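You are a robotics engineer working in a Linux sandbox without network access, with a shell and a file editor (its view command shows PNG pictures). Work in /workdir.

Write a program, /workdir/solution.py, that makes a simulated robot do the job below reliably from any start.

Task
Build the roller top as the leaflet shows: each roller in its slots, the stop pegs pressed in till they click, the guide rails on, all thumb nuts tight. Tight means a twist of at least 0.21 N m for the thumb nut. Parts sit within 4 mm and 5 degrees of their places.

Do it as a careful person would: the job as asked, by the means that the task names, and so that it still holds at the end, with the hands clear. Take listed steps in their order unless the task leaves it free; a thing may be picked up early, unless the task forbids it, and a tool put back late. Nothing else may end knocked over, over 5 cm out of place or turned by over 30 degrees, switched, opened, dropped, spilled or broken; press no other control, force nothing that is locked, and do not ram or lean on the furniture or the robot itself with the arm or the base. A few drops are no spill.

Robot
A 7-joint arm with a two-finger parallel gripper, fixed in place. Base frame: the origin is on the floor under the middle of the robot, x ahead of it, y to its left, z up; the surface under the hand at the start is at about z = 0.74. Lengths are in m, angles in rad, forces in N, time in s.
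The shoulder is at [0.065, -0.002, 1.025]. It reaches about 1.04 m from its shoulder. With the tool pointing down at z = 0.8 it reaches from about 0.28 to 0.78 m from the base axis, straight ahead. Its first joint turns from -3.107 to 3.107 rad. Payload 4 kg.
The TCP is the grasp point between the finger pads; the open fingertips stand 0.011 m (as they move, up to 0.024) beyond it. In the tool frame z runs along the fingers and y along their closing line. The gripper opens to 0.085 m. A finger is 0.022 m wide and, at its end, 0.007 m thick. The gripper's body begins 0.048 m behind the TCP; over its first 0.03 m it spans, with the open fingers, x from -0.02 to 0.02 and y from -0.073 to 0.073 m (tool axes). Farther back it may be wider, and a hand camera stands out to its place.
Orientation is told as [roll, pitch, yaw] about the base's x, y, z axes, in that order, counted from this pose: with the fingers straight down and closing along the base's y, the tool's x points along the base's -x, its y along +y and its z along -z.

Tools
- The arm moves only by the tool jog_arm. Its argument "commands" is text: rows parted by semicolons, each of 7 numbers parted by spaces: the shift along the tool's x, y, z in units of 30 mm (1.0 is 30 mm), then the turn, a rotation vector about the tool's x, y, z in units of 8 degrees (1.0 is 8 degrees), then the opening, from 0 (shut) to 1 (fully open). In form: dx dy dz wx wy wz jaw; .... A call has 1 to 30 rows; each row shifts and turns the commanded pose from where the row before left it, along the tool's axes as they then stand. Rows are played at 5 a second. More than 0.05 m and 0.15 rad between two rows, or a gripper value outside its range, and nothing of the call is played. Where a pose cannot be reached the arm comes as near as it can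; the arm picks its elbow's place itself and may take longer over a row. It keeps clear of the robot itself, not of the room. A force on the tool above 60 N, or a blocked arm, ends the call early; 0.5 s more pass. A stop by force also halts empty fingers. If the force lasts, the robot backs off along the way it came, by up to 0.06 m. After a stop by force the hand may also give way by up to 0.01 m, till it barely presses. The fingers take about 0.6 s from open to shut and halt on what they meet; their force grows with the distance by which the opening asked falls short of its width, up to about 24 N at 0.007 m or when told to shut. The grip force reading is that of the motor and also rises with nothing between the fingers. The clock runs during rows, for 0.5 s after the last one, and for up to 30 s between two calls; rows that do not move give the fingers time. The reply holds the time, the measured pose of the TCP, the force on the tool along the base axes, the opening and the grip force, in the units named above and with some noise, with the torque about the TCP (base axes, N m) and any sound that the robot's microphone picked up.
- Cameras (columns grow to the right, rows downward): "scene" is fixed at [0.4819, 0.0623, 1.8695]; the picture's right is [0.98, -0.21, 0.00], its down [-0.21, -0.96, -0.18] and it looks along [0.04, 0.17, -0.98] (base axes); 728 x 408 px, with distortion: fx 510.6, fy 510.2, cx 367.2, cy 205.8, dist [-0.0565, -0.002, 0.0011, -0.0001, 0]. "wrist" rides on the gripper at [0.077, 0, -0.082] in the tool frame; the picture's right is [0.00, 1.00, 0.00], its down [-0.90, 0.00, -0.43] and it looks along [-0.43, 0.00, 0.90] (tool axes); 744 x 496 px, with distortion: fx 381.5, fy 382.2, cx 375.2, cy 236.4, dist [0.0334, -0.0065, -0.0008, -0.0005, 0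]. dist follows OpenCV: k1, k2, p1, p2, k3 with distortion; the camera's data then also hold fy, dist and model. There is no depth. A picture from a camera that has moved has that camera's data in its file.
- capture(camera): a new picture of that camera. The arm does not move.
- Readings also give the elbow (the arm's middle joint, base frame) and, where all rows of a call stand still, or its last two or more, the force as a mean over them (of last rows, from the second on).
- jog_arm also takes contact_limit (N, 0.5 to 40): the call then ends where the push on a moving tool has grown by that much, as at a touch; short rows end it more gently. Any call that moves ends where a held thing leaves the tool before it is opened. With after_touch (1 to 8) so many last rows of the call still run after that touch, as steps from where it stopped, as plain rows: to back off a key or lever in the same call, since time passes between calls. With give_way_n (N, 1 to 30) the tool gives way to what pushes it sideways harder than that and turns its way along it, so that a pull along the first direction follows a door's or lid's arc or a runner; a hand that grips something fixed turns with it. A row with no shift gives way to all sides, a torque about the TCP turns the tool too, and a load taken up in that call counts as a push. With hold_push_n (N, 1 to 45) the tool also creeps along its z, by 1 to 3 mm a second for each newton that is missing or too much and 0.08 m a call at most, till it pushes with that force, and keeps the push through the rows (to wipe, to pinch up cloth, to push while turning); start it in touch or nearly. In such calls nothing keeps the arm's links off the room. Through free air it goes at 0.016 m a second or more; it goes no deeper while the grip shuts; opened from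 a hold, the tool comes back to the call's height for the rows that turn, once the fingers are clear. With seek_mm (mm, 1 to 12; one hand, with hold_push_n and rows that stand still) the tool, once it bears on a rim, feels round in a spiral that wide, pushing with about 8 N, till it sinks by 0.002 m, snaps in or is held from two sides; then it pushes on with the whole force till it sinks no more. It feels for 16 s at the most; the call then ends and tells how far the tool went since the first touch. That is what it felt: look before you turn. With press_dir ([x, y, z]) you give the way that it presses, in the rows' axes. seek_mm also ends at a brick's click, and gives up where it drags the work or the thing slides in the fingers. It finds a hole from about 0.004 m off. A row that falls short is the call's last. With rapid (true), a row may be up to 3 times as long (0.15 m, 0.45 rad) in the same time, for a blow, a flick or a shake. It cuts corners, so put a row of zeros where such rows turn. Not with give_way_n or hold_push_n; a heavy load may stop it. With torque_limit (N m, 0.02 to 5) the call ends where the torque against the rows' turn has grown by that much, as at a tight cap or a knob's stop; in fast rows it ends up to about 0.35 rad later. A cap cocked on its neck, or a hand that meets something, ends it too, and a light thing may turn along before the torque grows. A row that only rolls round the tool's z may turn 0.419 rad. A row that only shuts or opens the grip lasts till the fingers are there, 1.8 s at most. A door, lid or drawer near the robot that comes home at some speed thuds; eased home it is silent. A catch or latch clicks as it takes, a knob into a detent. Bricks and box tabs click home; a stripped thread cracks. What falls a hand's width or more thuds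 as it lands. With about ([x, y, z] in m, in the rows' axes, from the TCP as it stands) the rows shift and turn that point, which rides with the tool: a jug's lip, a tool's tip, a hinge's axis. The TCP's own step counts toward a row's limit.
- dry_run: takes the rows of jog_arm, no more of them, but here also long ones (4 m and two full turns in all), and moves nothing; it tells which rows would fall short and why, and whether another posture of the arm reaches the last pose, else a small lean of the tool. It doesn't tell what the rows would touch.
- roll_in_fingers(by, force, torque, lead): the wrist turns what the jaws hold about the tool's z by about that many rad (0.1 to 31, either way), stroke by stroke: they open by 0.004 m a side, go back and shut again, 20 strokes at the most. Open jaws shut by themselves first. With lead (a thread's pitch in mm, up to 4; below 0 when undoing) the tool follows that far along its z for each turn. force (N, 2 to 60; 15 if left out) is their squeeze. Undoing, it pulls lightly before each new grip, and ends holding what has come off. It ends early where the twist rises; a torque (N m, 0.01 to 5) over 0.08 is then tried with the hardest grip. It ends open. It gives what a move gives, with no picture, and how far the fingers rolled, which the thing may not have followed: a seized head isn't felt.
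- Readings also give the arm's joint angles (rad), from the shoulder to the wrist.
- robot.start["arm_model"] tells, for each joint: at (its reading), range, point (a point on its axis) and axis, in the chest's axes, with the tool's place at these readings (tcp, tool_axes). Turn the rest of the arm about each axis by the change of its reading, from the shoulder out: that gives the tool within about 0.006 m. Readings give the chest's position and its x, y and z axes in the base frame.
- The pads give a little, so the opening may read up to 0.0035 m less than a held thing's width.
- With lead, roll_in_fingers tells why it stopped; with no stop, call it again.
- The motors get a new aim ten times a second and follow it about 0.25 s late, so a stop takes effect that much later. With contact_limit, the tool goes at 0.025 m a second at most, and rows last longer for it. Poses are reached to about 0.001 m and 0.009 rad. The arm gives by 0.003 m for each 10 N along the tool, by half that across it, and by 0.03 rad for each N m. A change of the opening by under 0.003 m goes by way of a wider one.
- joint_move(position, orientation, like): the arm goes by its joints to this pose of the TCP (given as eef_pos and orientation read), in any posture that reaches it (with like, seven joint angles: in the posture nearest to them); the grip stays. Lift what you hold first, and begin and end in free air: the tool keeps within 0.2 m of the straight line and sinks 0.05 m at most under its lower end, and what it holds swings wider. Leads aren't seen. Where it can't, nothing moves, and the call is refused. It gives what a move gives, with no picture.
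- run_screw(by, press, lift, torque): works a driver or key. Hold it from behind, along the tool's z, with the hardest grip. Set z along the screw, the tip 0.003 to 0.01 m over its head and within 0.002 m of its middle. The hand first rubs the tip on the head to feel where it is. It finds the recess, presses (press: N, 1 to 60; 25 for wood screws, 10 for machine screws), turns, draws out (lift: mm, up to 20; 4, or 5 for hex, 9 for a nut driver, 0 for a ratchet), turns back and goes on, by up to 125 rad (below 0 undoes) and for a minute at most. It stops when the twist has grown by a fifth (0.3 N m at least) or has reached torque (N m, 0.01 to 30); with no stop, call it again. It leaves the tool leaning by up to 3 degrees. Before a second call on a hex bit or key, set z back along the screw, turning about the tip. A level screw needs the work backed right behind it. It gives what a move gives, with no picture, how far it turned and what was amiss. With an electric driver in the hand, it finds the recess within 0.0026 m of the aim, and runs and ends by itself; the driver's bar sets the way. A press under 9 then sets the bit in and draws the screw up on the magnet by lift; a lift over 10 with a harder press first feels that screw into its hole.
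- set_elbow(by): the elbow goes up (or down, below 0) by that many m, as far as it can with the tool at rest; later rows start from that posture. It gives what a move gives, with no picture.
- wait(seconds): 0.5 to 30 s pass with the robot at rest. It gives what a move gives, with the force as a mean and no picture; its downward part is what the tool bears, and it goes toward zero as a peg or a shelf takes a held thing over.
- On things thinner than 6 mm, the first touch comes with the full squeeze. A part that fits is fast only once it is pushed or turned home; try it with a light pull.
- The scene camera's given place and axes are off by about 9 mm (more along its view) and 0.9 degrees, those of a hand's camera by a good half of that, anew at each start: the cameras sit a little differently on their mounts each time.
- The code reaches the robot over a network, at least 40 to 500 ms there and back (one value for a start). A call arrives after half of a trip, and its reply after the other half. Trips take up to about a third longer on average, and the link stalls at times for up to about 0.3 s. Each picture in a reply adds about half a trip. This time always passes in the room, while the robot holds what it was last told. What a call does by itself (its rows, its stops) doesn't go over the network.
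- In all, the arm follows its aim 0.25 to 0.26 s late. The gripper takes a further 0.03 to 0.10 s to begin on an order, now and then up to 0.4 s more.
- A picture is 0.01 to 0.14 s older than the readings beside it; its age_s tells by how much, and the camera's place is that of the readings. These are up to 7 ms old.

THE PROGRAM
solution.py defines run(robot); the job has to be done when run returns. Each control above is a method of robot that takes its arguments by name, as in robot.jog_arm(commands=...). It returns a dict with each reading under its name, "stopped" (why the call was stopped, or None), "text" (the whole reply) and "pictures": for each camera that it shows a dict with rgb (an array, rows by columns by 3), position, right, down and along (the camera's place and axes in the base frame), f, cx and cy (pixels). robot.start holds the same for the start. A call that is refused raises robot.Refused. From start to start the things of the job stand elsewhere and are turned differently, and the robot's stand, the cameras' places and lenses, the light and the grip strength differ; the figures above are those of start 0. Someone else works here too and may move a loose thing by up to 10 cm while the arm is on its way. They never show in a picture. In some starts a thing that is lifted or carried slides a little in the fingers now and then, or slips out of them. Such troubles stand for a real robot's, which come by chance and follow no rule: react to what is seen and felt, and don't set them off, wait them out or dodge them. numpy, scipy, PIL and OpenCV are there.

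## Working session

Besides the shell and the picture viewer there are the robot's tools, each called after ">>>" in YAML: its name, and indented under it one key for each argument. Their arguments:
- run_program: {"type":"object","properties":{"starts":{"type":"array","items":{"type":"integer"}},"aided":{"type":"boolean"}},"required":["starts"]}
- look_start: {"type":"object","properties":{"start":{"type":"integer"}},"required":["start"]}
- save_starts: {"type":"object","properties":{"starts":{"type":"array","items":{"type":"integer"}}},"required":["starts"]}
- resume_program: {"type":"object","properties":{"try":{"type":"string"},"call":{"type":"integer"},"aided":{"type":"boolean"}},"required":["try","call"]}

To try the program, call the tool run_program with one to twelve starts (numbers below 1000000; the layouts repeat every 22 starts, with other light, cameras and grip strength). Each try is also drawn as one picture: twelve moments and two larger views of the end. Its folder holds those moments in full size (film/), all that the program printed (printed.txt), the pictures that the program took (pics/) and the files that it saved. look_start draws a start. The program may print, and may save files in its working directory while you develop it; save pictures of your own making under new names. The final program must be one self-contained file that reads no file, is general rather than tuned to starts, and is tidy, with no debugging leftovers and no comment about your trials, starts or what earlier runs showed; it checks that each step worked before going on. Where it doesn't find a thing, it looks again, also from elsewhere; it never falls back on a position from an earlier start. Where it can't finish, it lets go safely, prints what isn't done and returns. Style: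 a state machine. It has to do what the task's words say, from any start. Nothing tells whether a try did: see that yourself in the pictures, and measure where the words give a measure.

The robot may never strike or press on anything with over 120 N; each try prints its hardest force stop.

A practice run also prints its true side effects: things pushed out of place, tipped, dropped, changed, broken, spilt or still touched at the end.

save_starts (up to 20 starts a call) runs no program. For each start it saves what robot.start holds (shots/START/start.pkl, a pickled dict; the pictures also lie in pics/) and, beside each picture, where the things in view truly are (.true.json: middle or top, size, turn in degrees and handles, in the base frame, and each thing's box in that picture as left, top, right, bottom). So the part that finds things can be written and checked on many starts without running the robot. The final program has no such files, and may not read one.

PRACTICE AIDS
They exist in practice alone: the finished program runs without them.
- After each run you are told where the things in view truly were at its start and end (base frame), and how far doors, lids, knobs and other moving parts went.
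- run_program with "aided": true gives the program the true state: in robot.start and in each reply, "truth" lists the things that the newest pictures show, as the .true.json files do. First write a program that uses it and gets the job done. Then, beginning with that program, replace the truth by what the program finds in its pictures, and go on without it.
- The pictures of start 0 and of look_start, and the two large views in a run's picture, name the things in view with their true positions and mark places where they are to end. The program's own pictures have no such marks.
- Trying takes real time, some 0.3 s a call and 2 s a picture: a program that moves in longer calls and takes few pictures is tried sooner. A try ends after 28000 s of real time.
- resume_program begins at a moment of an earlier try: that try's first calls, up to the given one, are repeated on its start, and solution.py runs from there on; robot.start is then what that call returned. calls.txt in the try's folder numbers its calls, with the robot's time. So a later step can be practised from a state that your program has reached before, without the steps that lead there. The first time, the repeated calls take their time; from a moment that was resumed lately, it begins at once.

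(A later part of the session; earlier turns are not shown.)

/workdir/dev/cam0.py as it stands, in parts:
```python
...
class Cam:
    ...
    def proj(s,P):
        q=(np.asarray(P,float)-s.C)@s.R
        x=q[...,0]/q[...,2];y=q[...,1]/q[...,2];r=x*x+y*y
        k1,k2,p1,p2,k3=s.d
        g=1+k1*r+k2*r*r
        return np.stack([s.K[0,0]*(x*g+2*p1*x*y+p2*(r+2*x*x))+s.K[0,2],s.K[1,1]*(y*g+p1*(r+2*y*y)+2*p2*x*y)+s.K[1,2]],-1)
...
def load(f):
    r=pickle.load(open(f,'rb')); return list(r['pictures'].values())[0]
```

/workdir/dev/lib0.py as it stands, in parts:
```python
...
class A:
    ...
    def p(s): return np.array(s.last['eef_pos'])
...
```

```bash
cd /workdir; cat > dev/mont.py <<'EOF'
import sys,cv2,numpy as np,pickle
def ld(f):
    if f.endswith('.pkl'):
        r=pickle.load(open(f,'rb')); return list(r['pictures'].values())[0]['rgb'][:,:,::-1]
    return cv2.imread(f)
def mont(ims,out,cols=2,sc=1.0):
    h=max(i.shape[0] for i in ims);w=max(i.shape[1] for i in ims)
    ims=[cv2.copyMakeBorder(np.ascontiguousarray(i),0,h-i.shape[0],0,w-i.shape[1],0) for i in ims]
    while len(ims)%cols: ims.append(ims[0]*0)
    m=np.vstack([np.hstack(ims[i:i+cols]) for i in range(0,len(ims),cols)])
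    cv2.imwrite(out,cv2.resize(m,None,fx=sc,fy=sc,interpolation=cv2.INTER_AREA if sc<1 else cv2.INTER_CUBIC))
if __name__=='__main__':
    ims=[]
    for f in sys.argv[4:]:
        i=ld(f).copy(); cv2.putText(i,f.split('/')[-1][:-4],(4,18),0,.6,(0,0,255),2); ims.append(i)
    mont(ims,sys.argv[1],int(sys.argv[2]),float(sys.argv[3]))
EOF
python3 dev/mont.py dev/v/a.png 3 0.7 runs/006*/d{0,1,2,3,4,5,6,7,8,10,12,14}.pkl
```

```text
(no output)
```

View /workdir/dev/v/a.png

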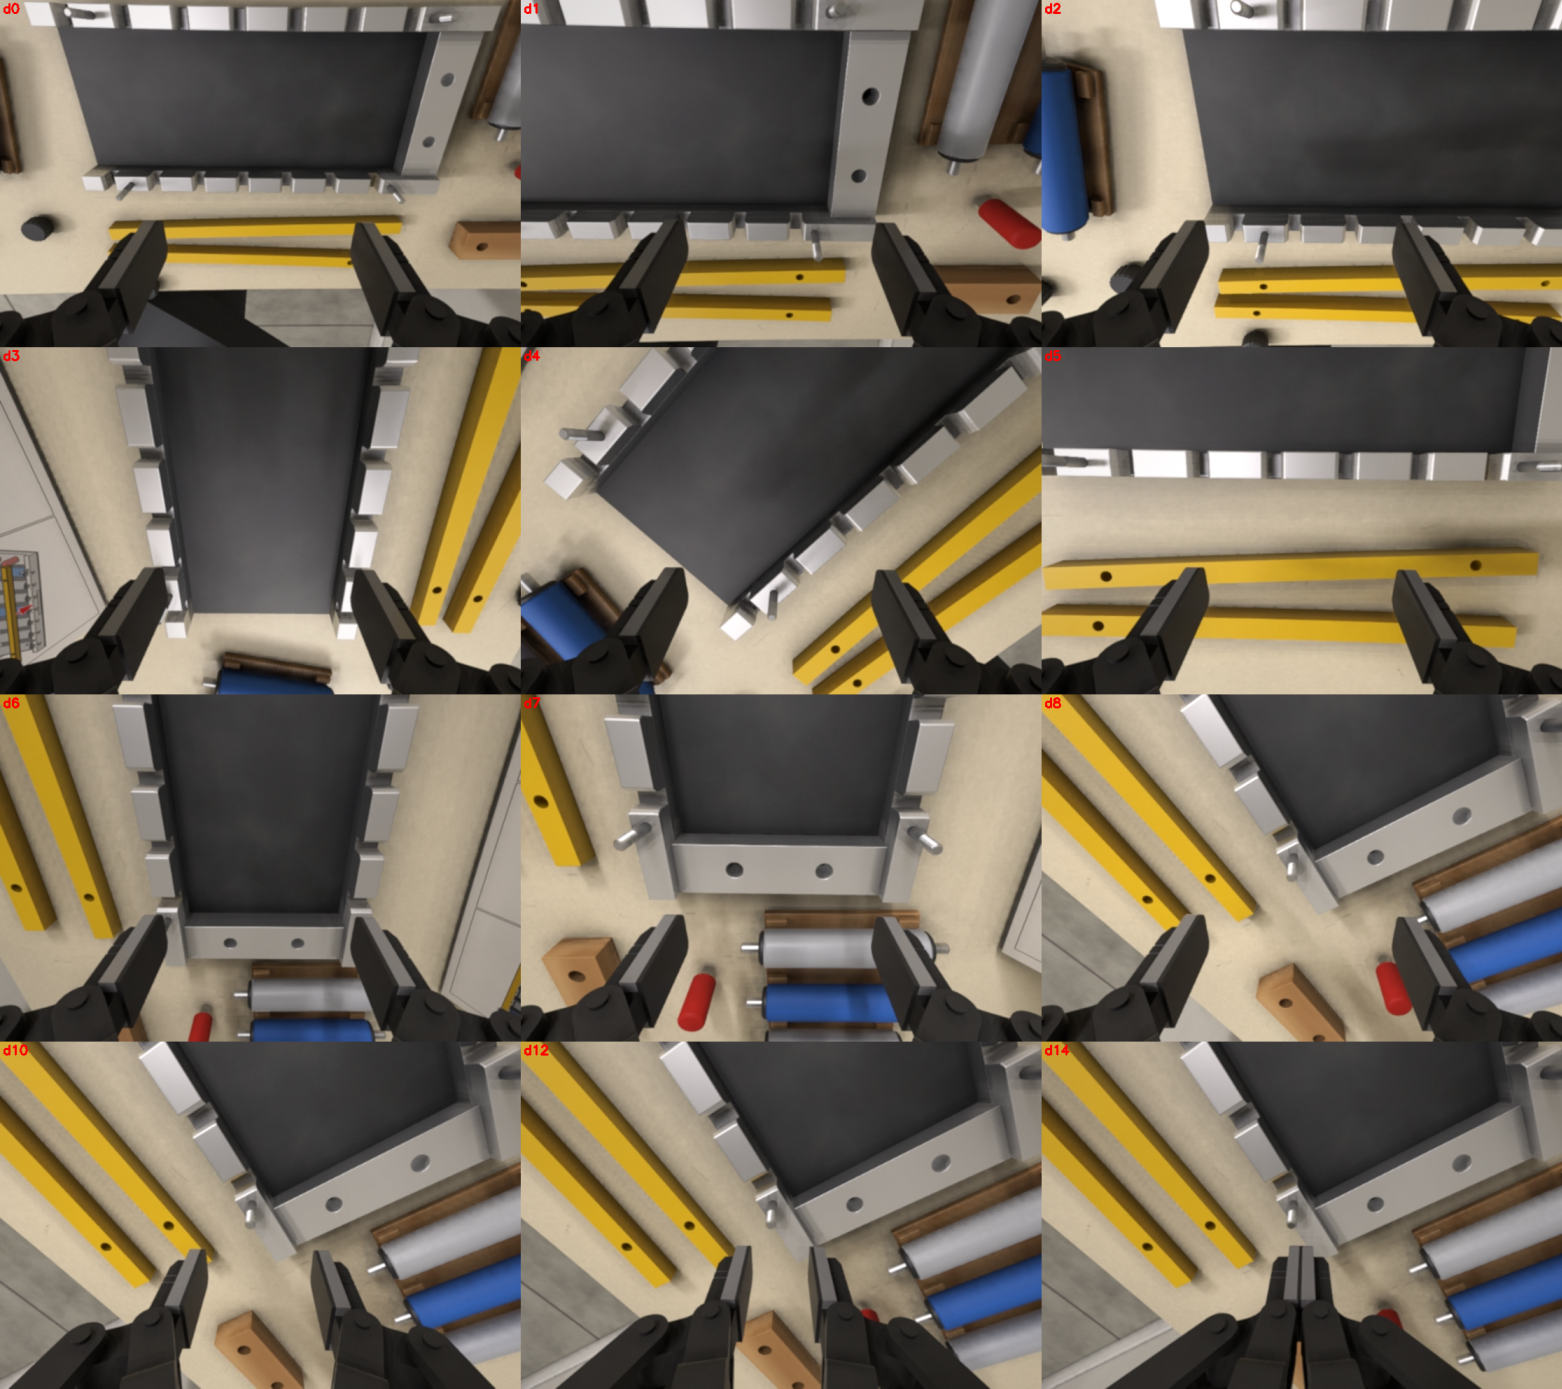

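```bash
cd /workdir; cat > dev/fitframe.py <<'EOF'
import sys; sys.path.insert(0,'dev')
from cam0 import *
from mont import mont
from scipy.optimize import least_squares
from scipy import ndimage as ni
fs=[f'runs/003_start7/c{i}.pkl' for i in (0,1,2,3,4,5,7)]+[f'runs/006_start7/d{i}.pkl' for i in range(9)]
P=[load(f) for f in fs]
names='yi yo top x0 pitch ws ch zs bx0 bx1 bz hx hy hr sx0 sx1 sy sr sz fz fx zo'.split()
d0=dict(zip(names,[.0645,.0805,.033,-.153,.044,.0045,.0075,.018,.139,.172,.026,.1555,.028,.0052,-.129,.127,.0725,.0028,.061,.004,-.175,.003]))
def model(d,Cl):
    S=[];tag=[]
    def seg(a,b,t,n=None):
        a=np.array(a);b=np.array(b);L=np.linalg.norm(b-a)
        for u in (np.arange(n)+1)/(n+1): S.append(np.r_[a+(b-a)*u,(b-a)/L]);tag.append(t)
    xs=d['x0']+d['pitch']*np.arange(7)
    lo=np.r_[-.175,xs+d['ch']];hi=np.r_[xs-d['ch'],.175]
    for s in(-1,1):
        for k,(a,b) in enumerate(zip(lo,hi)):
            seg((a,s*d['yi'],d['top']),(b,s*d['yi'],d['top']),'in',4);seg((a,s*d['yo'],d['top']),(b,s*d['yo'],d['top']),'out',4)
            seg((a,s*d['yi'],d['top']),(a,s*d['yo'],d['top']),'end' if k else 'END',3);seg((b,s*d['yi'],d['top']),(b,s*d['yo'],d['top']),'end' if k<7 else 'END',3)
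        for x in xs:
            for y in ('yi','yo'):
                for e in(-1,1): seg((x+e*d['ws'],s*d[y],d['zs']+.001),(x+e*d['ws'],s*d[y],.029),'wall',2)
                seg((x-d['ws'],s*d[y],d['zs']),(x+d['ws'],s*d[y],d['zs']),'bottom',2)
        seg((-.175,s*d['yo'],d['zo']),(.175,s*d['yo'],d['zo']),'foot',20)
        for a in np.arange(12)*np.pi/6: S.append(np.r_[d['hx']+d['hr']*np.cos(a),s*d['hy']+d['hr']*np.sin(a),d['bz'],-np.sin(a),np.cos(a),0]);tag.append('hole')
        for x in (d['sx0'],d['sx1']):
            c=np.array([x,s*d['sy'],0]);v=c-Cl;v[2]=0;v/=np.linalg.norm(v);n=np.array([-v[1],v[0],0])
            for e in(-1,1): seg(c+e*n*d['sr']+[0,0,.036],c+e*n*d['sr']+[0,0,.059],'stud',5)
            S.append(np.r_[c+v*d['sr']*.8+[0,0,d['sz']],n]);tag.append('tip')
    for x in('bx0','bx1'): seg((d[x],-.06,d['bz']),(d[x],.06,d['bz']),'bar',14)
    seg((d['fx'],-.06,d['fz']),(d['fx'],.06,d['fz']),'floor',14)
    B=[]
    for s in(-1,1):
        y=sorted([s*d['yi'],s*d['yo']]);B.append([[-.175,y[0],0],[.175,y[1],d['zs']]])
        for a,b in zip(np.r_[-.175,xs+d['ws']],np.r_[xs-d['ws'],.175]): B.append([[a,y[0],0],[b,y[1],.030]])
        for a,b in zip(lo,hi): B.append([[a,y[0],0],[b,y[1],d['top']]])
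    B.append([[d['bx0'],-.065,0],[d['bx1'],.065,d['bz']]])
    return np.array(S),np.array(tag),np.array(B)
def vis(X,C,B):
    D=C-X; lo=(B[None,:,0]+.0003-X[:,None])/D[:,None];hi=(B[None,:,1]-.0003-X[:,None])/D[:,None]
    t0=np.minimum(lo,hi).max(2);t1=np.maximum(lo,hi).min(2)
    return ~((t1>t0)&(t1>0)).any(1)
def geo(x,i):
    c=Cam(P[i],x[:6]);R=Rot.from_euler('z',x[9]).as_matrix();o=x[6:9];d=dict(zip(names,x[10:]))
    S,tag,B=model(d,R.T@(c.C-o));return c,S,tag,B,R,o
x=np.r_[np.load('dev/corr7.npy'),.4805,.282,.74,np.radians(-46.9),[d0[k] for k in names]];x0=x.copy()
G=[np.log(cv2.GaussianBlur(p['rgb'].astype(np.float32),(0,0),.7)+0.) if 0 else cv2.GaussianBlur(p['rgb'].astype(np.float32),(0,0),.7) for p in P]
fm=np.zeros((496,744),np.uint8);cv2.fillPoly(fm,[np.array([(0,430),(110,400),(195,305),(250,305),(250,380),(200,496),(0,496)]),np.array([(744,430),(640,400),(545,305),(495,305),(495,380),(545,496),(744,496)])],1)
for rng in (7,5,4,3,3,2.5):
    M=[]
    for i in range(len(P)):
        c,S,tag,B,R,o=geo(x,i);W=S[:,:3]@R.T+o;uv=c.proj(W);t=c.proj(W+1e-4*S[:,3:]@R.T)-uv;t/=np.linalg.norm(t,axis=1)[:,None];n=np.c_[-t[:,1],t[:,0]]
        ok=vis(S[:,:3],R.T@(c.C-o),B)&(uv>8).all(1)&(uv<[736,488]).all(1)&(((W-c.C)@c.R[:,2])>.05)
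        ok[ok]&=fm[uv[ok,1].astype(int),uv[ok,0].astype(int)]==0
        idx=np.where(ok)[0];s=np.arange(-rng-.5,rng+.51,.25)
        pr=0
        for e in(-1,0,1):
            q=(uv[idx,None]+s[None,:,None]*n[idx,None]+e*t[idx,None]).astype(np.float32);pr=pr+cv2.remap(G[i],q[...,0],q[...,1],cv2.INTER_CUBIC)/3
        g=np.linalg.norm(pr[:,4:]-pr[:,:-4],axis=2);k=g.argmax(1);good=(k>0)&(k<g.shape[1]-1)&(g.max(1)>8)
        M.append((idx[good],(uv[idx]+s[2:-2][k,None]*n[idx])[good],n[idx][good]))
    def res(x):
        r=[]
        for i,(idx,q,n) in enumerate(M):
            c,S,tag,B,R,o=geo(x,i);r.append(((c.proj(S[idx,:3]@R.T+o)-q)*n).sum(1))
        return np.r_[np.concatenate(r),(x[10:]-x0[10:])/.005,(x[8]-.74)/1e-5]
    s=least_squares(res,x,x_scale=.001,loss='cauchy',f_scale=.6,max_nfev=8);x=s.x
    print(rng,len(s.fun),np.median(abs(s.fun)),np.round(x[:10],4))
print({k:round(v*1000,2) for k,v in zip(names,x[10:].tolist())})
tags=np.concatenate([tag[m[0]] for m in M]);r=s.fun[:len(tags)]
for t in set(tags): print(t,(tags==t).sum(),np.round(np.median(abs(r[tags==t])),2),end='; ')
np.save('dev/x7.npy',x)
ims=[]
for i in (2,14):
    c,S,tag,B,R,o=geo(x,i);im=cv2.resize(P[i]['rgb'][:,:,::-1],None,fx=2,fy=2,interpolation=cv2.INTER_CUBIC)
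    for u in c.proj(S[M[i][0],:3]@R.T+o): cv2.circle(im,tuple(np.round(u*2+.5).astype(int)),1,(0,0,255),-1)
    ims.append(im[130:900] if i==2 else im[:640])
cv2.imwrite('dev/v/a.png',np.vstack(ims))
EOF
time python3 dev/fitframe.py
```

```text
7 3245 0.73824820960972 [ 0.0019 -0.0034 -0.0053 -0.0036 -0.0026 -0.0113  0.4807  0.2828  0.74
 -0.8182]
5 3325 0.46982664140350827 [ 0.0016 -0.0031 -0.0062 -0.0043 -0.0014 -0.011   0.4804  0.283   0.7425
 -0.8179]
4 3315 0.4224396420118242 [ 0.0016 -0.0031 -0.006  -0.0038 -0.0015 -0.011   0.4798  0.2836  0.7419
 -0.8178]
3 3267 0.4222542117505761 [ 0.0016 -0.003  -0.006  -0.0038 -0.0014 -0.011   0.4799  0.2835  0.74
 -0.8178]
3 3284 0.4719046523345035 [ 0.0016 -0.003  -0.0061 -0.0038 -0.0014 -0.011   0.4799  0.2835  0.74
 -0.8178]
2.5 3267 0.4647173125219168 [ 0.0016 -0.003  -0.006  -0.0038 -0.0014 -0.011   0.4799  0.2835  0.74
 -0.8178]
{'yi': 64.39, 'yo': 80.4, 'top': 34.97, 'x0': -150.19, 'pitch': 44.05, 'ws': 4.66, 'ch': 6.73, 'zs': 20.74, 'bx0': 140.7, 'bx1': 174.98, 'bz': 26.76, 'hx': 157.83, 'hy': 27.97, 'hr': 5.27, 'sx0': -127.89, 'sx1': 128.03, 'sy': 72.39, 'sr': 2.76, 'sz': 61.8, 'fz': 7.87, 'fx': -174.54, 'zo': 7.81}
stud 197 0.47; tip 18 0.25; foot 75 0.51; floor 94 0.23; END 61 0.26; hole 211 0.24; bar 228 0.23; out 336 0.73; in 495 0.26; wall 599 0.27; bottom 359 0.45; end 571 0.75; 
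real	4m13.633s
user	3m48.832s
sys	0m0.951s
```

View /workdir/dev/v/a.png

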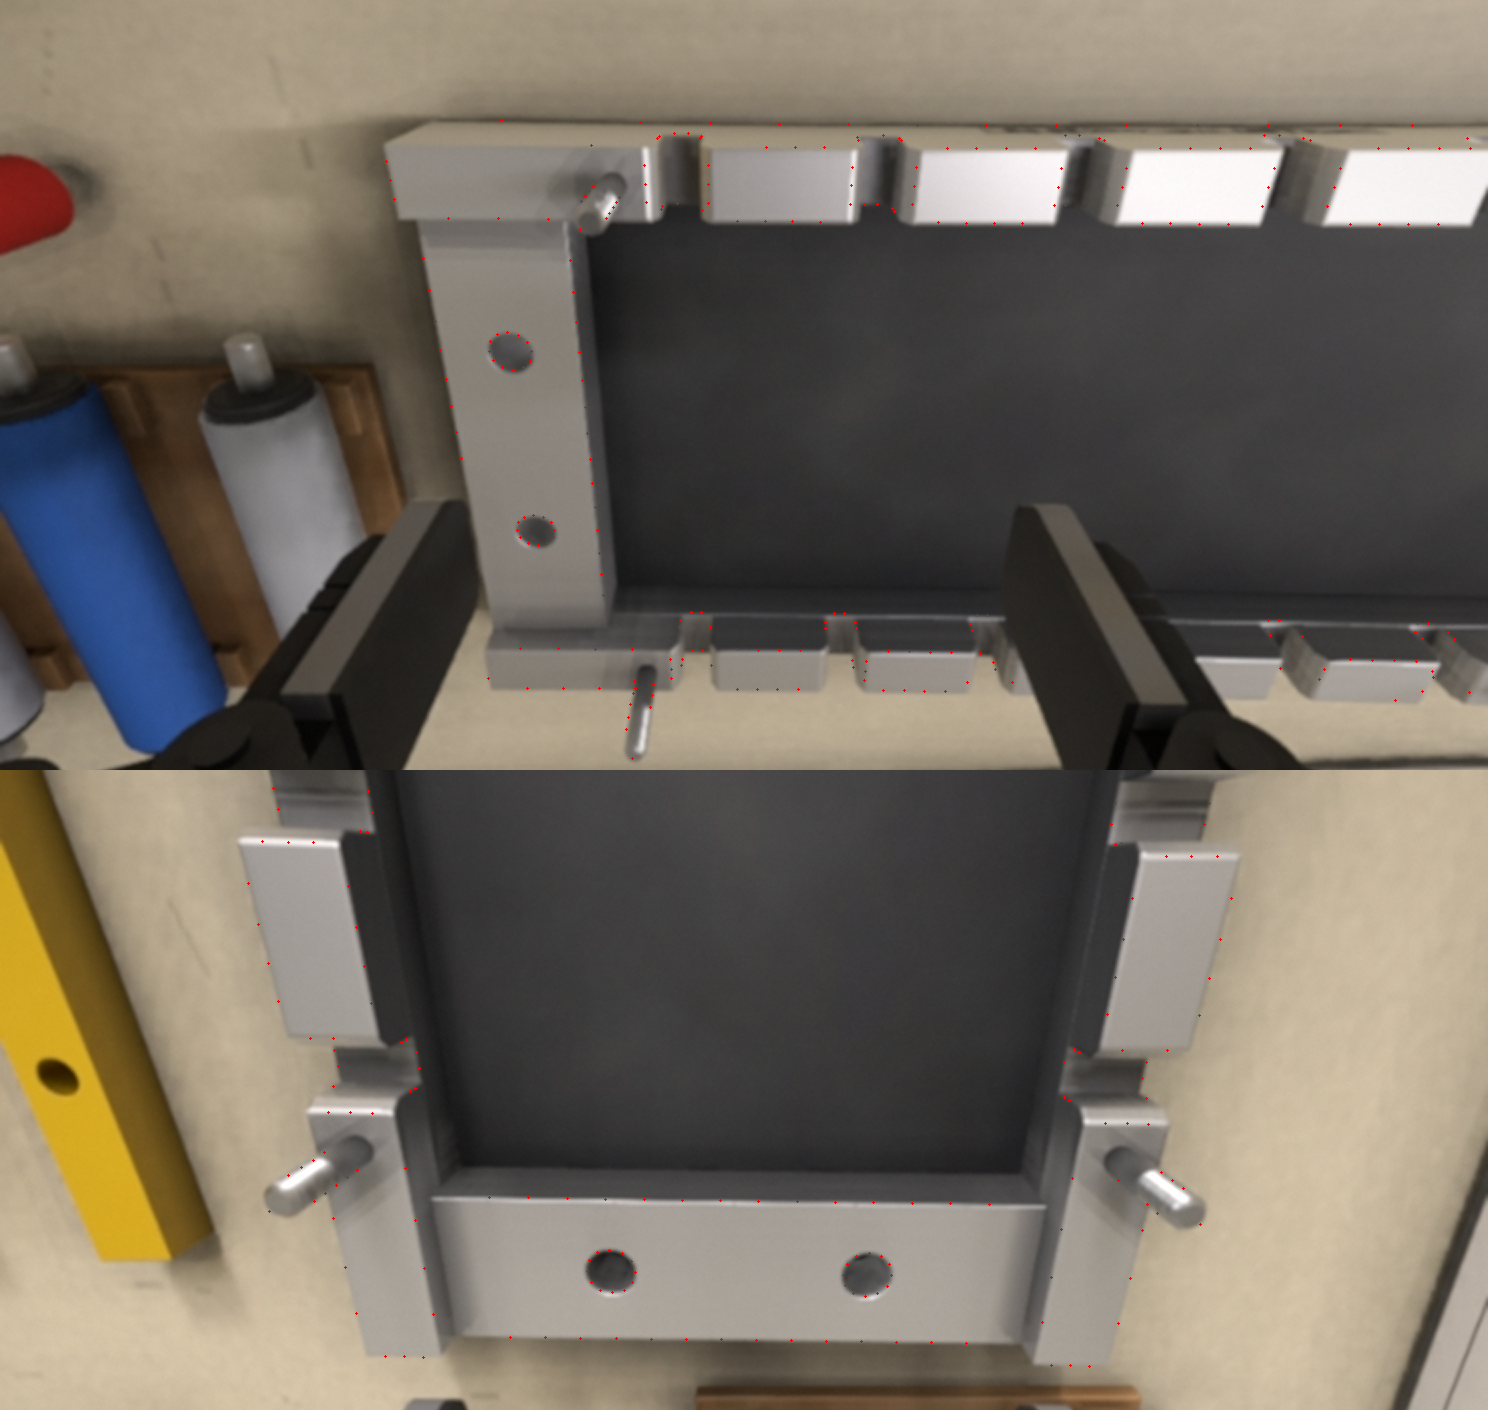

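```bash
cd /workdir; cat > dev/lib1.py <<'EOF'
import numpy as np, pickle, time
from scipy.spatial.transform import Rotation as Rot
R0=np.diag([-1.,1.,-1.]); EZ=np.array([0,0,1.])
def Rof(o): return Rot.from_euler('xyz',o).as_matrix()@R0
def Rh(h,tilt=0,roll=0): return Rot.from_euler('z',h).as_matrix()@np.diag([1.,-1,-1])@Rot.from_euler('y',tilt).as_matrix()@Rot.from_euler('x',roll).as_matrix()
def wrap(a): return (a+np.pi)%(2*np.pi)-np.pi
STD={'stopped','text','time_s','eef_pos','orientation','ft_force','wrist_torque','opening','grasp_force','joint angles','elbow',"joints allow a turn about the tool's z of",'chest position','chest axes','truth','pictures'}
class A:
    def __init__(s,robot,jaw=1.0):
        s.r=robot; s.last=robot.start; s.jaw=jaw; s.sync()
    def sync(s): s.cp=s.p; s.cR=s.R
    @property
    def p(s): return np.array(s.last['eef_pos'])
    @property
    def R(s): return Rof(s.last['orientation'])
    def show(s,t):
        r=s.last
        print(t,r['time_s'],'p',r['eef_pos'],'e',np.round((s.p-s.cp)*1e3,1),np.round(Rot.from_matrix(s.R@s.cR.T).as_rotvec()*1e3),'F',r['ft_force'],'T',r['wrist_torque'],'o',r['opening'],r['grasp_force'],'q7',r['joint angles'][6],r['stopped'] or '',{k:v for k,v in r.items() if k not in STD} or '')
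    def jog(s,rows,**k):
        s.last=s.r.jog_arm(commands=';'.join(' '.join('%.5f'%x for x in r) for r in rows),**k)
        return s.last
    def go(s,p,R=None,jaw=None,step=0.035,still=2,tag='go',**k):
        if jaw is not None: s.jaw=jaw
        R=s.cR if R is None else R; p=np.array(p,float)
        rv=Rot.from_matrix(s.cR.T@R).as_rotvec()
        n=max(1,int(np.ceil(np.linalg.norm(p-s.cp)/step)),int(np.ceil(np.linalg.norm(rv)/.14)))
        rows=[];Q=s.cR
        for i in range(n):
            rows.append(list(Q.T@(p-s.cp)/n/0.03)+list(np.degrees(rv/n)/8)+[s.jaw]); Q=Q@Rot.from_rotvec(rv/n).as_matrix()
        rows+=[[0]*6+[s.jaw]]*still
        s.cp=p;s.cR=R
        for i in range(0,len(rows),30):
            s.jog(rows[i:i+30],**k)
            if s.last['stopped']: break
        if tag: s.show(tag)
        if s.last['stopped'] or 'hold_push_n' in k: s.sync()
        return s.last
    def fine(s,p,R,tol=.0005):
        for i in range(8):
            e=p-s.p
            if np.linalg.norm(e[:2])<tol: break
            s.go(s.cp+e*.7,s.cR,still=1,tag=None)
        print('  fine',i,np.round((s.p-p)*1e3,1),np.round(Rot.from_matrix(s.R@R.T).as_rotvec()*1e3))
    def grip(s,w):
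        s.jaw=w/.085
        s.jog([[0]*6+[s.jaw]]); s.show('grip')
    def cap(s,name,cam='wrist'):
        r=s.r.capture(camera=cam); r['last']={k:v for k,v in s.last.items() if k!='pictures'}
        pickle.dump(r,open(name+'.pkl','wb'))
        return r
FO=np.array([.4799,.2835,.74]);FY=-.8178
EX=np.array([np.cos(FY),np.sin(FY),0]);EY=np.array([-np.sin(FY),np.cos(FY),0])
def F(x,y,z): return FO+(x*EX+y*EY+z*EZ)/1000
EOF
cat dev/lib1.py > solution.py; cat >> solution.py <<'EOF'
def run(robot):
    a=A(robot)
    a.go([.45,.2,1.0],Rh(FY+np.pi))
    RS=[(.284,.471,30,3),(.712,.109,44,6),(.254,.523,30,2),(.67,.152,44,4),(.224,.575,30,1),(.754,.066,44,5),(.194,.627,30,0)]
    for i,(x,y,h,k) in enumerate(RS):
        tilt=.3 if i==5 else 0
        R=Rh(np.radians(h),tilt); c=np.array([x,y,.760]); p=c-R[:,2]*.012
        a.go(p+.09*EZ,R,jaw=.55); a.cap('r%d_a'%i)
        a.go(p,R,contact_limit=8); a.grip(0); a.go(p+.08*EZ,R); a.cap('r%d_b'%i)
        R=Rh(FY+np.pi/2,tilt); p=F(-150+44*k,0,24.7)-R[:,2]*.012
        a.go(p+.08*EZ,R); a.go(p+.025*EZ,R); a.fine(p+.025*EZ,R); a.cap('r%d_c'%i)
        a.go(a.cp-.03*EZ,contact_limit=4); a.grip(.036); a.go(p+.08*EZ,R); a.cap('r%d_d'%i)
    a.cap('s0','scene')
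    for i,(x,y,s) in enumerate([(.62,.043,1),(.698,-.101,-1)]):
        R=Rh(FY+np.pi/2); p=np.array([x,y,.787])
        a.go(p+.08*EZ,R,jaw=.5); a.cap('p%d_a'%i)
        a.go(p,R,contact_limit=8); a.grip(0); a.go(p+.08*EZ,R); a.cap('p%d_b'%i)
        p=F(158,28*s,27+47)
        a.go(p+.05*EZ,R); a.go(p+.004*EZ,R); a.fine(p+.004*EZ,R); a.cap('p%d_c'%i)
        a.go(a.cp-.025*EZ,contact_limit=3)
        a.go(a.cp,still=5,hold_push_n=25,seek_mm=3); print(a.last['text']); a.cap('p%d_d'%i)
        a.grip(.034); a.go(p+.06*EZ,R); a.cap('p%d_e'%i)
    a.cap('s1','scene')
EOF
```

```text
(no output)
```

>>> run_program:
  starts: [7]
  aided: true

```text
start 7: the program ran to its end; ended at 243 s after 164 calls; force stops 0; side effects: none; picture: runs/007_start7/film.png
truly, at the start (base frame, m): roller frame middle [0.481, 0.283, 0.77], turned -47.0 degrees; plain roller middle [0.194, 0.627, 0.76], turned -60.0 degrees; plain roller middle [0.254, 0.523, 0.76], turned -60.0 degrees; plain roller middle [0.67, 0.152, 0.76], turned -46.0 degrees; brake roller middle [0.284, 0.471, 0.76], turned -60.0 degrees; plain roller middle [0.754, 0.066, 0.76], turned -46.0 degrees; plain roller middle [0.224, 0.575, 0.76], turned -60.0 degrees; brake roller middle [0.712, 0.109, 0.76], turned -46.0 degrees; guide rail middle [0.332, 0.166, 0.748], turned 132.0 degrees; guide rail middle [0.37, 0.19, 0.748], turned -45.0 degrees; thumb nut middle [0.074, 0.486, 0.748], turned -78.0 degrees; thumb nut middle [0.193, 0.373, 0.748], turned 87.0 degrees; thumb nut middle [0.112, 0.431, 0.748], turned 47.0 degrees; thumb nut middle [0.197, 0.225, 0.748], turned -26.0 degrees; stop peg middle [0.698, -0.101, 0.765], turned -20.0 degrees; stop peg middle [0.62,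 0.043, 0.765], turned 45.0 degrees
truly, at the end (base frame, m): roller frame middle [0.481, 0.283, 0.77], turned -47.0 degrees; plain roller middle [0.377, 0.392, 0.764], turned -47.0 degrees; plain roller middle [0.439, 0.328, 0.764], turned -47.0 degrees; plain roller middle [0.497, 0.264, 0.764], turned -47.0 degrees; brake roller middle [0.468, 0.297, 0.764], turned -47.0 degrees; plain roller middle [0.528, 0.233, 0.764], turned -47.0 degrees; plain roller middle [0.407, 0.359, 0.764], turned -47.0 degrees; brake roller middle [0.559, 0.2, 0.764], turned -47.0 degrees; guide rail middle [0.332, 0.166, 0.748], turned 132.0 degrees; guide rail middle [0.37, 0.19, 0.748], turned -45.0 degrees; thumb nut middle [0.074, 0.486, 0.748], turned -78.0 degrees; thumb nut middle [0.193, 0.373, 0.748], turned 87.0 degrees; thumb nut middle [0.112, 0.431, 0.748], turned 47.0 degrees; thumb nut middle [0.197, 0.225, 0.748], turned -26.0 degrees; stop peg middle [0.568, 0.149, 0.777], turned -20.0 degrees; stop peg middle [0.609, 0.187, 0.777], turned 45.0 degrees
ce': [-0.19, -0.01, -0.13]}
go 226.6 p [0.699, -0.101, 0.8661] e [ 1.   0.  -0.9] [-2.  2.  2.] F [-0.2, -0.2, -0.3] T [0.02, -0.03, -0.01] o 0.0193 38.1 q7 0.843  {'mean force': [-0.09, 0.21, 0.28]}
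go 229.8 p [0.5702, 0.1498, 0.8655] e [2.7 0.7 1.5] [-2.  2.  2.] F [0.2, -0.5, 1.1] T [-0.01, -0.03, -0.01] o 0.0193 37.7 q7 0.368  {'mean force': [0.03, 0.42, 0.01]}
go 231.3 p [0.5681, 0.1496, 0.8176] e [ 0.6  0.5 -0.4] [-2.  2.  2.] F [0.3, -0.3, -0.1] T [-0.04, 0.02, -0.01] o 0.0193 37.7 q7 0.356  {'mean force': [-0.01, 0.09, -0.9]}
  fine 3 [-0.1  0.   0.1] [-2.  2.  2.]
go 236.1 p [0.5677, 0.1483, 0.8099] e [ 0.5 -0.6 16.9] [-2.  2.  2.] F [-0.3, -0.2, -0.5] T [0.0, -0.02, -0.01] o 0.0193 38.1 q7 0.356 stopped in row 1: the force on the tool changed by as much as was asked; the commanded pose now lies on the row's line, as far along as the tool got {'stopped in row 1': "the force on the tool changed by as much as was asked; the commanded pose now lies on the row's line, as far along as the tool got"}
go 239.5 p [0.5678, 0.1482, 0.7978] e [  0.1  -0.1 -12.1] [-5. -2.  1.] F [0.1, 0.1, -0.6] T [-0.06, -0.02, -0.04] o 0.0193 37.4 q7 0.351 stopped in row 6: it sank and bears again, or is held from two sides; the commanded pose is now the measured one {'mean force': [-1.48, -1.88, 8.85], 'the tool went since the first touch': [-0.0001, 0.0, -0.0086], 'heard': 'snap', 'stopped in row 6': 'it sank and bears again, or is held from two sides; the commanded pose is now the measured one'}
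time_s: 239.5
eef_pos: [0.5678, 0.1482, 0.7978]
orientation: [0.005, -0.005, -2.386]
ft_force: [0.1, 0.1, -0.6]
mean force: [-1.48, -1.88, 8.85]
wrist_torque: [-0.06, -0.02, -0.04]
opening: 0.0193
grasp_force: 37.4
joint angles: [0.197, 0.799, -0.15, 1.524, 0.154, 0.833, 0.351]
elbow: [0.3527, 0.0551, 1.3171]
joints allow a turn about the tool's z of: [4.363, -3.316]
the tool went since the first touch: [-0.0001, 0.0, -0.0086]
chest position: [0.0002, 0.0, 1.0249]
chest axes: [[1.0, 0.0, 0.0], [0.0, 1.0, 0.0], [0.0, 0.0, 1.0]]
heard: snap
stopped in row 6: it sank and bears again, or is held from two sides; the commanded pose is now the measured one
grip 240.9 p [0.5678, 0.1482, 0.7978] e [0. 0. 0.] [-0. -0.  2.] F [0.3, -1.0, 0.3] T [0.01, -0.04, -0.01] o 0.0343 0.0 q7 0.351  {'mean force': [-0.05, -0.12, -0.1]}
go 242.5 p [0.5666, 0.1492, 0.8744] e [-0.9  0.1  0.4] [-3.  3.  5.] F [1.1, 0.5, 0.7] T [-0.03, -0.04, 0.02] o 0.0343 0.0 q7 0.368  {'mean force': [-0.22, -0.2, 0.58]}
```

```bash
cd /workdir; sed -e "s/{'mean force': \[[^]]*\]}//" -e "s/stopped in row.*{/{/" runs/007*/printed.txt | cut -c1-210 > /tmp/p.txt; sed -n '1,12p;50,62p' /tmp/p.txt; echo ...; grep -n -A13 'p \[0.6[12]' /tmp/p.txt | head -14 | cut -c1-330;  python3 dev/mont.py dev/v/a.png 3 0.7 runs/007*/{r0_a,r0_b,r0_c,r5_a,r5_c,r5_d,p0_a,p0_c,p0_d,p1_e,s0,s1}.pkl
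```

```text
go 2.3 p [0.45, 0.1987, 1.0011] e [ 0.  -1.3  1.1] [ 3. -2.  1.] F [0.3, -0.3, -0.4] T [-0.01, 0.01, 0.04] o 0.0851 0.1 q7 1.557  
go 5.9 p [0.2826, 0.4704, 0.8618] e [-1.4 -0.6 -0.2] [ 1. -2. -0.] F [0.0, 0.0, -0.8] T [-0.02, 0.04, -0.01] o 0.0472 0.0 q7 -0.747  
go 10.9 p [0.2831, 0.4709, 0.7712] e [-0.9 -0.1 -0.8] [ 1. -2.  2.] F [-0.6, -0.3, 0.0] T [0.03, 0.0, 0.02] o 0.0472 0.0 q7 -0.771  
grip 12.2 p [0.2832, 0.4709, 0.7714] e [-0.8 -0.1 -0.6] [ 1. -2.  2.] F [0.2, -1.8, -0.3] T [-0.01, 0.02, 0.03] o 0.0275 37.8 q7 -0.771  
go 13.9 p [0.2845, 0.4725, 0.8538] e [0.5 1.5 1.8] [ 1. -2.  2.] F [-0.2, -0.3, -0.6] T [0.0, 0.01, 0.01] o 0.0275 37.6 q7 -0.742  
go 16.8 p [0.4668, 0.2969, 0.8581] e [-0.8  0.3  1.4] [ 1. -1. -1.] F [-0.5, -0.1, -1.5] T [-0.02, -0.03, 0.01] o 0.0275 37.6 q7 -0.079  
go 18.3 p [0.466, 0.2948, 0.8017] e [-1.6 -1.8  0. ] [ 3. -0. -1.] F [0.6, -0.6, -2.0] T [0.01, 0.01, 0.0] o 0.0275 37.8 q7 -0.103  
  fine 3 [ 0.  -0.2  0.7] [ 3. -0. -1.]
go 24.0 p [0.4679, 0.2966, 0.7755] e [-0.8 -0.2  3.8] [ 1. -1. -1.] F [-1.6, -0.7, 1.2] T [0.08, -0.11, 0.0] o 0.0275 37.6 q7 -0.112 {'stopped in row 2': "the force on the tool changed by as much as was asked; 
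grip 25.1 p [0.468, 0.2967, 0.7754] e [ 0.1  0.1 -0.1] [0. 0. 0.] F [-0.8, 0.6, -0.5] T [0.01, -0.02, 0.0] o 0.0365 0.1 q7 -0.112  
go 26.8 p [0.4676, 0.2962, 0.858] e [ 0.  -0.4  1.3] [ 1. -1. -1.] F [-0.5, -0.3, -0.1] T [-0.01, -0.05, 0.0] o 0.0365 0.1 q7 -0.073  
go 30.0 p [0.7117, 0.1098, 0.8613] e [-0.3  0.8 -0.7] [3. 3. 2.] F [1.2, 0.7, 0.3] T [0.02, 0.04, -0.03] o 0.0473 0.0 q7 0.494  
grip 125.7 p [0.4076, 0.361, 0.7777] e [-0.5  0.4  0. ] [0. 0. 0.] F [-1.2, 1.2, 1.1] T [0.03, 0.05, -0.03] o 0.0359 0.0 q7 -0.267  
go 127.4 p [0.4078, 0.3611, 0.8572] e [0.4 0.3 0.5] [ 0.  3. -2.] F [-0.2, -0.5, 0.0] T [0.01, 0.01, -0.02] o 0.0362 0.1 q7 -0.232  
go 131.4 p [0.7523, 0.0641, 0.8615] e [0.9 0.6 0. ] [ 1. -4.  1.] F [0.0, 0.2, -0.4] T [0.05, 0.02, 0.0] o 0.0469 0.1 q7 0.658  
go 136.4 p [0.7513, 0.0624, 0.7716] e [-0.1 -1.1  0.1] [ 1. -4.  1.] F [-1.1, -0.7, 0.6] T [0.02, 0.0, 0.02] o 0.0469 0.1 q7 0.674  
grip 137.9 p [0.7514, 0.0626, 0.7719] e [-0.  -0.9  0.4] [ 1. -4.  1.] F [-1.0, 0.0, -0.1] T [0.03, -0.02, 0.01] o 0.0275 37.6 q7 0.674  
go 139.6 p [0.7521, 0.0643, 0.8511] e [ 0.7  0.8 -0.4] [ 1. -1. -0.] F [0.7, -0.3, -0.5] T [-0.01, -0.02, -0.02] o 0.0275 38.3 q7 0.663  
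go 142.8 p [0.5261, 0.2282, 0.855] e [ 0.9 -1.8 -1.2] [ 1. -1.  5.] F [-0.7, 0.2, -0.8] T [0.02, 0.0, -0.02] o 0.0275 38.1 q7 0.215  
go 144.3 p [0.5267, 0.2302, 0.8013] e [1.5 0.2 0.1] [-0. -3.  5.] F [0.9, 1.0, -0.7] T [0.01, -0.01, 0.01] o 0.0275 37.3 q7 0.192  
  fine 2 [-0.2 -0.4 -0.1] [ 1. -1.  5.]
go 148.8 p [0.5254, 0.2299, 0.7761] e [1.5 0.5 5.3] [ 3. -3.  3.] F [0.1, -0.9, -0.1] T [0.06, -0.07, 0.04] o 0.0275 38.0 q7 0.183 {'stopped in row 2': "the force on the tool changed by as much as was asked; th
grip 149.9 p [0.5255, 0.2298, 0.7764] e [ 0.1 -0.1  0.3] [0. 0. 0.] F [-0.7, -1.0, 0.9] T [0.04, 0.01, 0.0] o 0.0357 0.1 q7 0.185  
go 151.6 p [0.5261, 0.2305, 0.8557] e [ 0.9  0.5 -0.5] [ 3. -3.  3.] F [-0.1, 0.2, -0.2] T [0.01, 0.01, 0.0] o 0.0365 0.0 q7 0.208  
go 155.9 p [0.1929, 0.6252, 0.8628] e [-1.1 -1.8  0.8] [ 0.  0. -4.] F [-0.6, -0.1, 0.2] T [0.0, 0.02, -0.02] o 0.0475 0.1 q7 -0.88  
...
72:go 186.4 p [0.6224, 0.0436, 0.8672] e [2.4 0.6 0.2] [-1.  1. -2.] F [-0.6, -0.6, 0.4] T [0.02, 0.0, -0.03] o 0.0423 0.0 q7 0.579  
73:go 191.0 p [0.6218, 0.0422, 0.7856] e [ 1.8 -0.8 -1.4] [-1.  1. -2.] F [0.6, 0.3, 0.1] T [0.02, 0.04, 0.0] o 0.0423 0.0 q7 0.565  
74:grip 192.8 p [0.6218, 0.0422, 0.7856] e [ 1.8 -0.8 -1.4] [-1.  1. -2.] F [0.1, 0.7, -0.1] T [-0.01, -0.01, -0.02] o 0.0199 37.9 q7 0.565  
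75:go 194.5 p [0.6223, 0.0434, 0.8659] e [ 2.3  0.4 -1.1] [-1.  1. -1.] F [0.1, 0.0, -0.1] T [0.01, -0.01, 0.0] o 0.0199 37.4 q7 0.579  
76-go 196.8 p [0.6082, 0.1871, 0.8651] e [-0.2 -0.3  1.1] [ 3. -0. -1.] F [-0.2, 0.3, -1.0] T [0.0, -0.01, -0.01] o 0.0199 37.8 q7 0.337  
77-go 198.3 p [0.6079, 0.1864, 0.8174] e [-0.5 -1.  -0.6] [ 3. -0. -1.] F [0.4, -0.5, -0.2] T [-0.02, -0.01, -0.01] o 0.0199 38.2 q7 0.33  
78-  fine 7 [ 0.6  0.3 -0.1] [ 3. -0. -1.]
79-go 208.7 p [0.6089, 0.1877, 0.809] e [ 0.1  0.8 16.1] [ 1. -1. -1.] F [1.2, -0.4, -0.4] T [-0.01, -0.01, -0.01] o 0.0199 37.5 q7 0.326 {'stopped in row 1': "the force on the tool changed by as much as was asked
80-go 212.9 p [0.6099, 0.188, 0.7972] e [  1.    0.3 -11.8] [-3.  6.  3.] F [0.3, -0.8, -0.7] T [0.03, -0.03, -0.03] o 0.0199 37.8 q7 0.326 {'mean force': [-0.17, -1.1, 8.68], 'the tool went since the first touch'
81-time_s: 212.9
82-eef_pos: [0.6099, 0.188, 0.7972]
83-orientation: [-0.002, -0.005, -2.387]
84-ft_force: [0.3, -0.8, -0.7]
85-mean force: [-0.17, -1.1, 8.68]
```

View /workdir/dev/v/a.png

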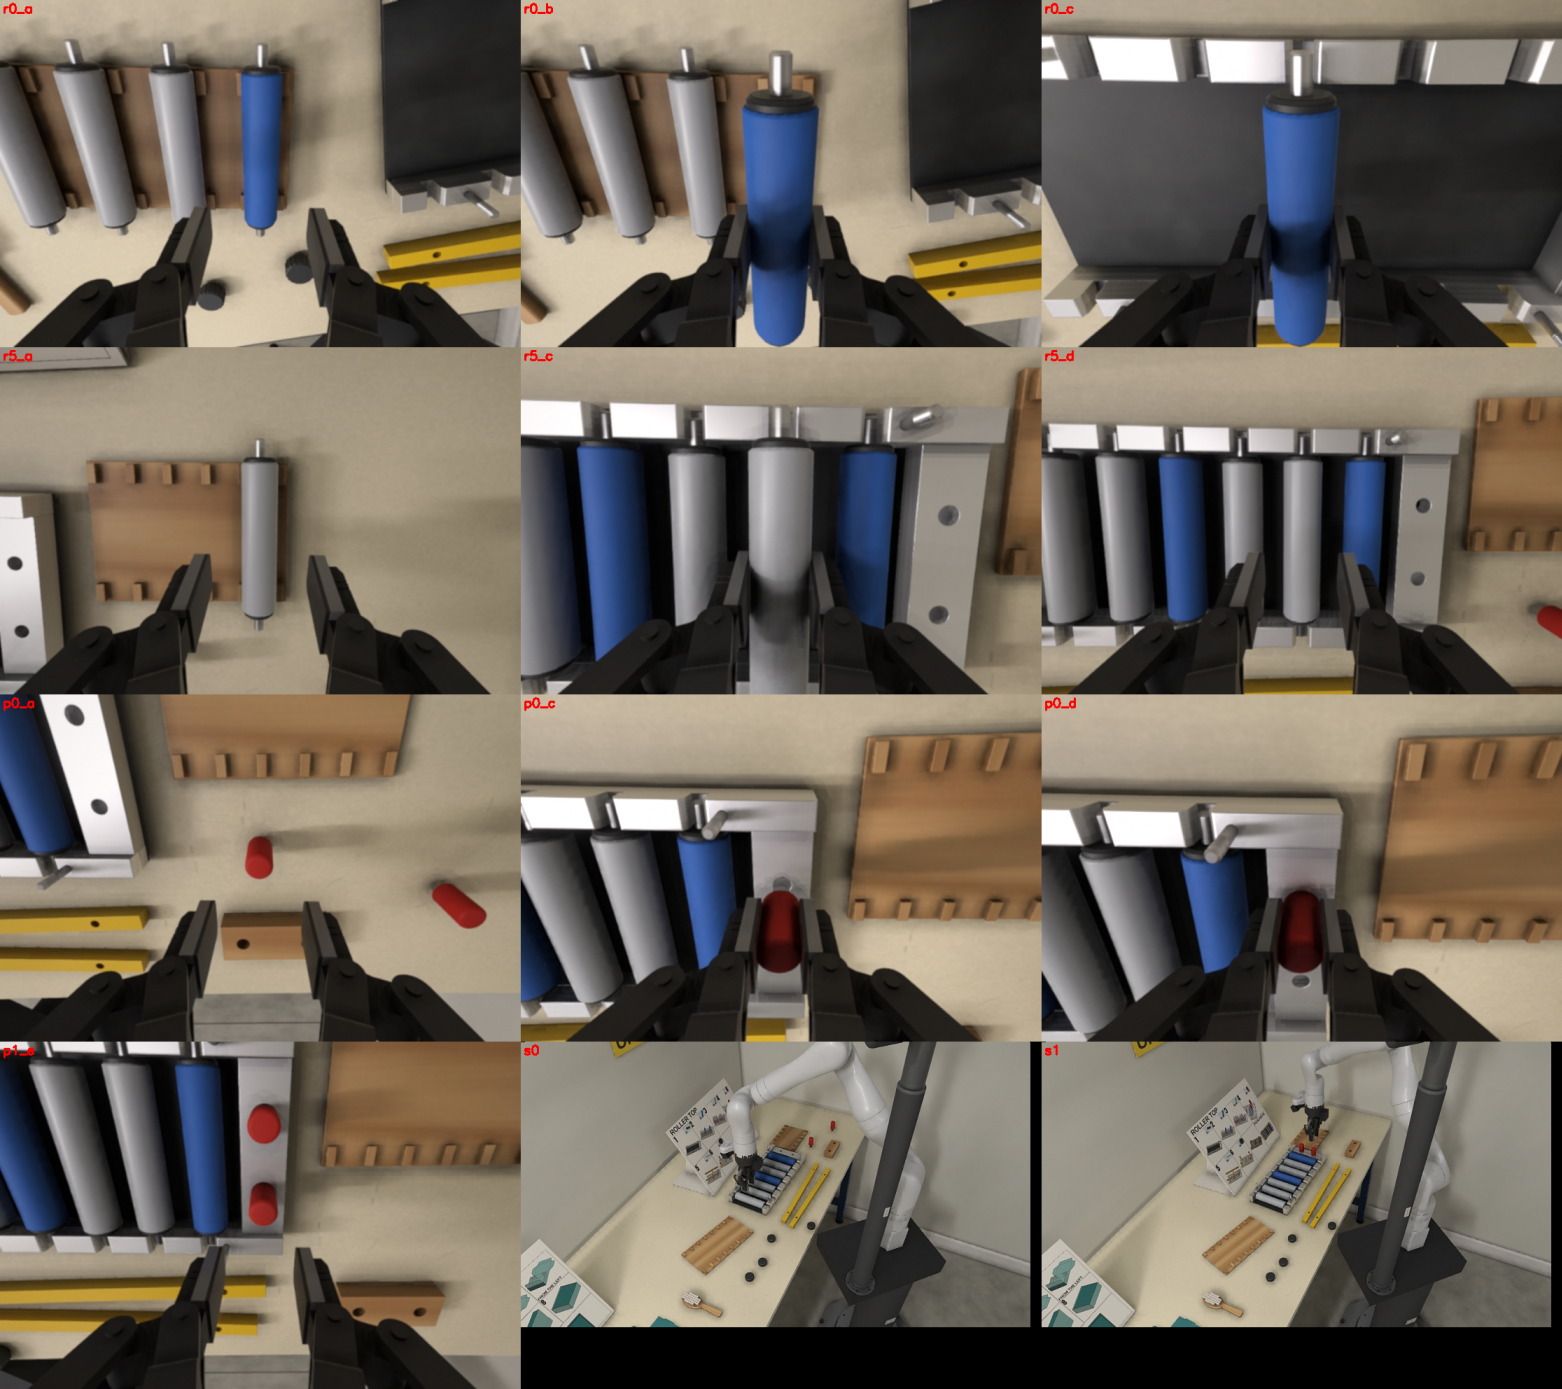

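```bash
cd /workdir; tail -2 runs/007*/calls.txt; cat dev/lib1.py > solution.py; cat >> solution.py <<'EOF'
def run(robot):
    a=A(robot,.4)
    for i,(x,y,h,s,off) in enumerate([(.3695,.190,-44.5,1,0),(.3315,.166,-48.05,-1,40)]):
        h=np.radians(h);R=Rh(h); p=np.array([x,y,.769])+R[:,0]*off/1000
        a.go(p+.13*EZ,R,jaw=.4); a.cap('g%d_a'%i)
        a.go(p+.03*EZ,R); a.fine(p+.03*EZ,R)
        a.go(a.cp-.03*EZ,contact_limit=8); a.grip(0); along=(a.p-p)@R[:,0]; dz=a.p[2]-.74
        a.go(p+.1*EZ,R); a.cap('g%d_b'%i)
        R=Rh(FY); p=F(off+along*1000,72.5*s,61)+dz*EZ
        a.go(p+.03*EZ,R); a.go(p+.004*EZ,R); a.fine(p+.004*EZ,R); a.cap('g%d_c'%i); print('touch z',p[2],'seat z',p[2]-.026)
        a.go(a.cp-.034*EZ,contact_limit=3)
        if a.p[2]>p[2]-.02:
            a.go(a.cp,still=5,hold_push_n=10,seek_mm=4)
        a.cap('g%d_d'%i)
        a.grip(.03); a.go(p+.06*EZ,R); a.cap('g%d_e'%i)
    for i,(x,y,sx,sy) in enumerate([(.193,.373,-1,-1)]):
        R=Rh(FY+np.pi/2); p=np.array([x,y,.7655])
        a.go(a.cp+.05*EZ)
        a.go(p+.08*EZ,R,jaw=.55); a.cap('n%d_a'%i)
        a.go(p+.02*EZ,R); a.fine(p+.02*EZ,R)
        a.go(a.cp-.02*EZ,contact_limit=8); a.grip(0); dz=a.p[2]-.74; a.go(p+.1*EZ,R); a.cap('n%d_b'%i)
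        p=F(128*sx,72.5*sy,61)+dz*EZ
        a.go(p+.03*EZ,R); a.go(p+.004*EZ,R); a.fine(p+.004*EZ,R); a.cap('n%d_c'%i); print('touch z',p[2],'seat z',p[2]-.010)
        a.go(a.cp-.016*EZ,contact_limit=3)
        a.go(a.cp,still=5,hold_push_n=5,seek_mm=3); a.cap('n%d_d'%i)
        for k in range(3):
            a.last=robot.roll_in_fingers(by=12,force=20,torque=.3,lead=1.0); a.show('roll'); a.cap('n%d_e%d'%(i,k))
            if a.last['stopped']: break
        print(a.last['text'])
        a.sync(); a.jaw=.5; a.go(a.cp+.06*EZ);  a.cap('n%d_f'%i)
    a.cap('s1','scene')
EOF
```

```text
163 242.7 s capture
164 243.0 s capture
```

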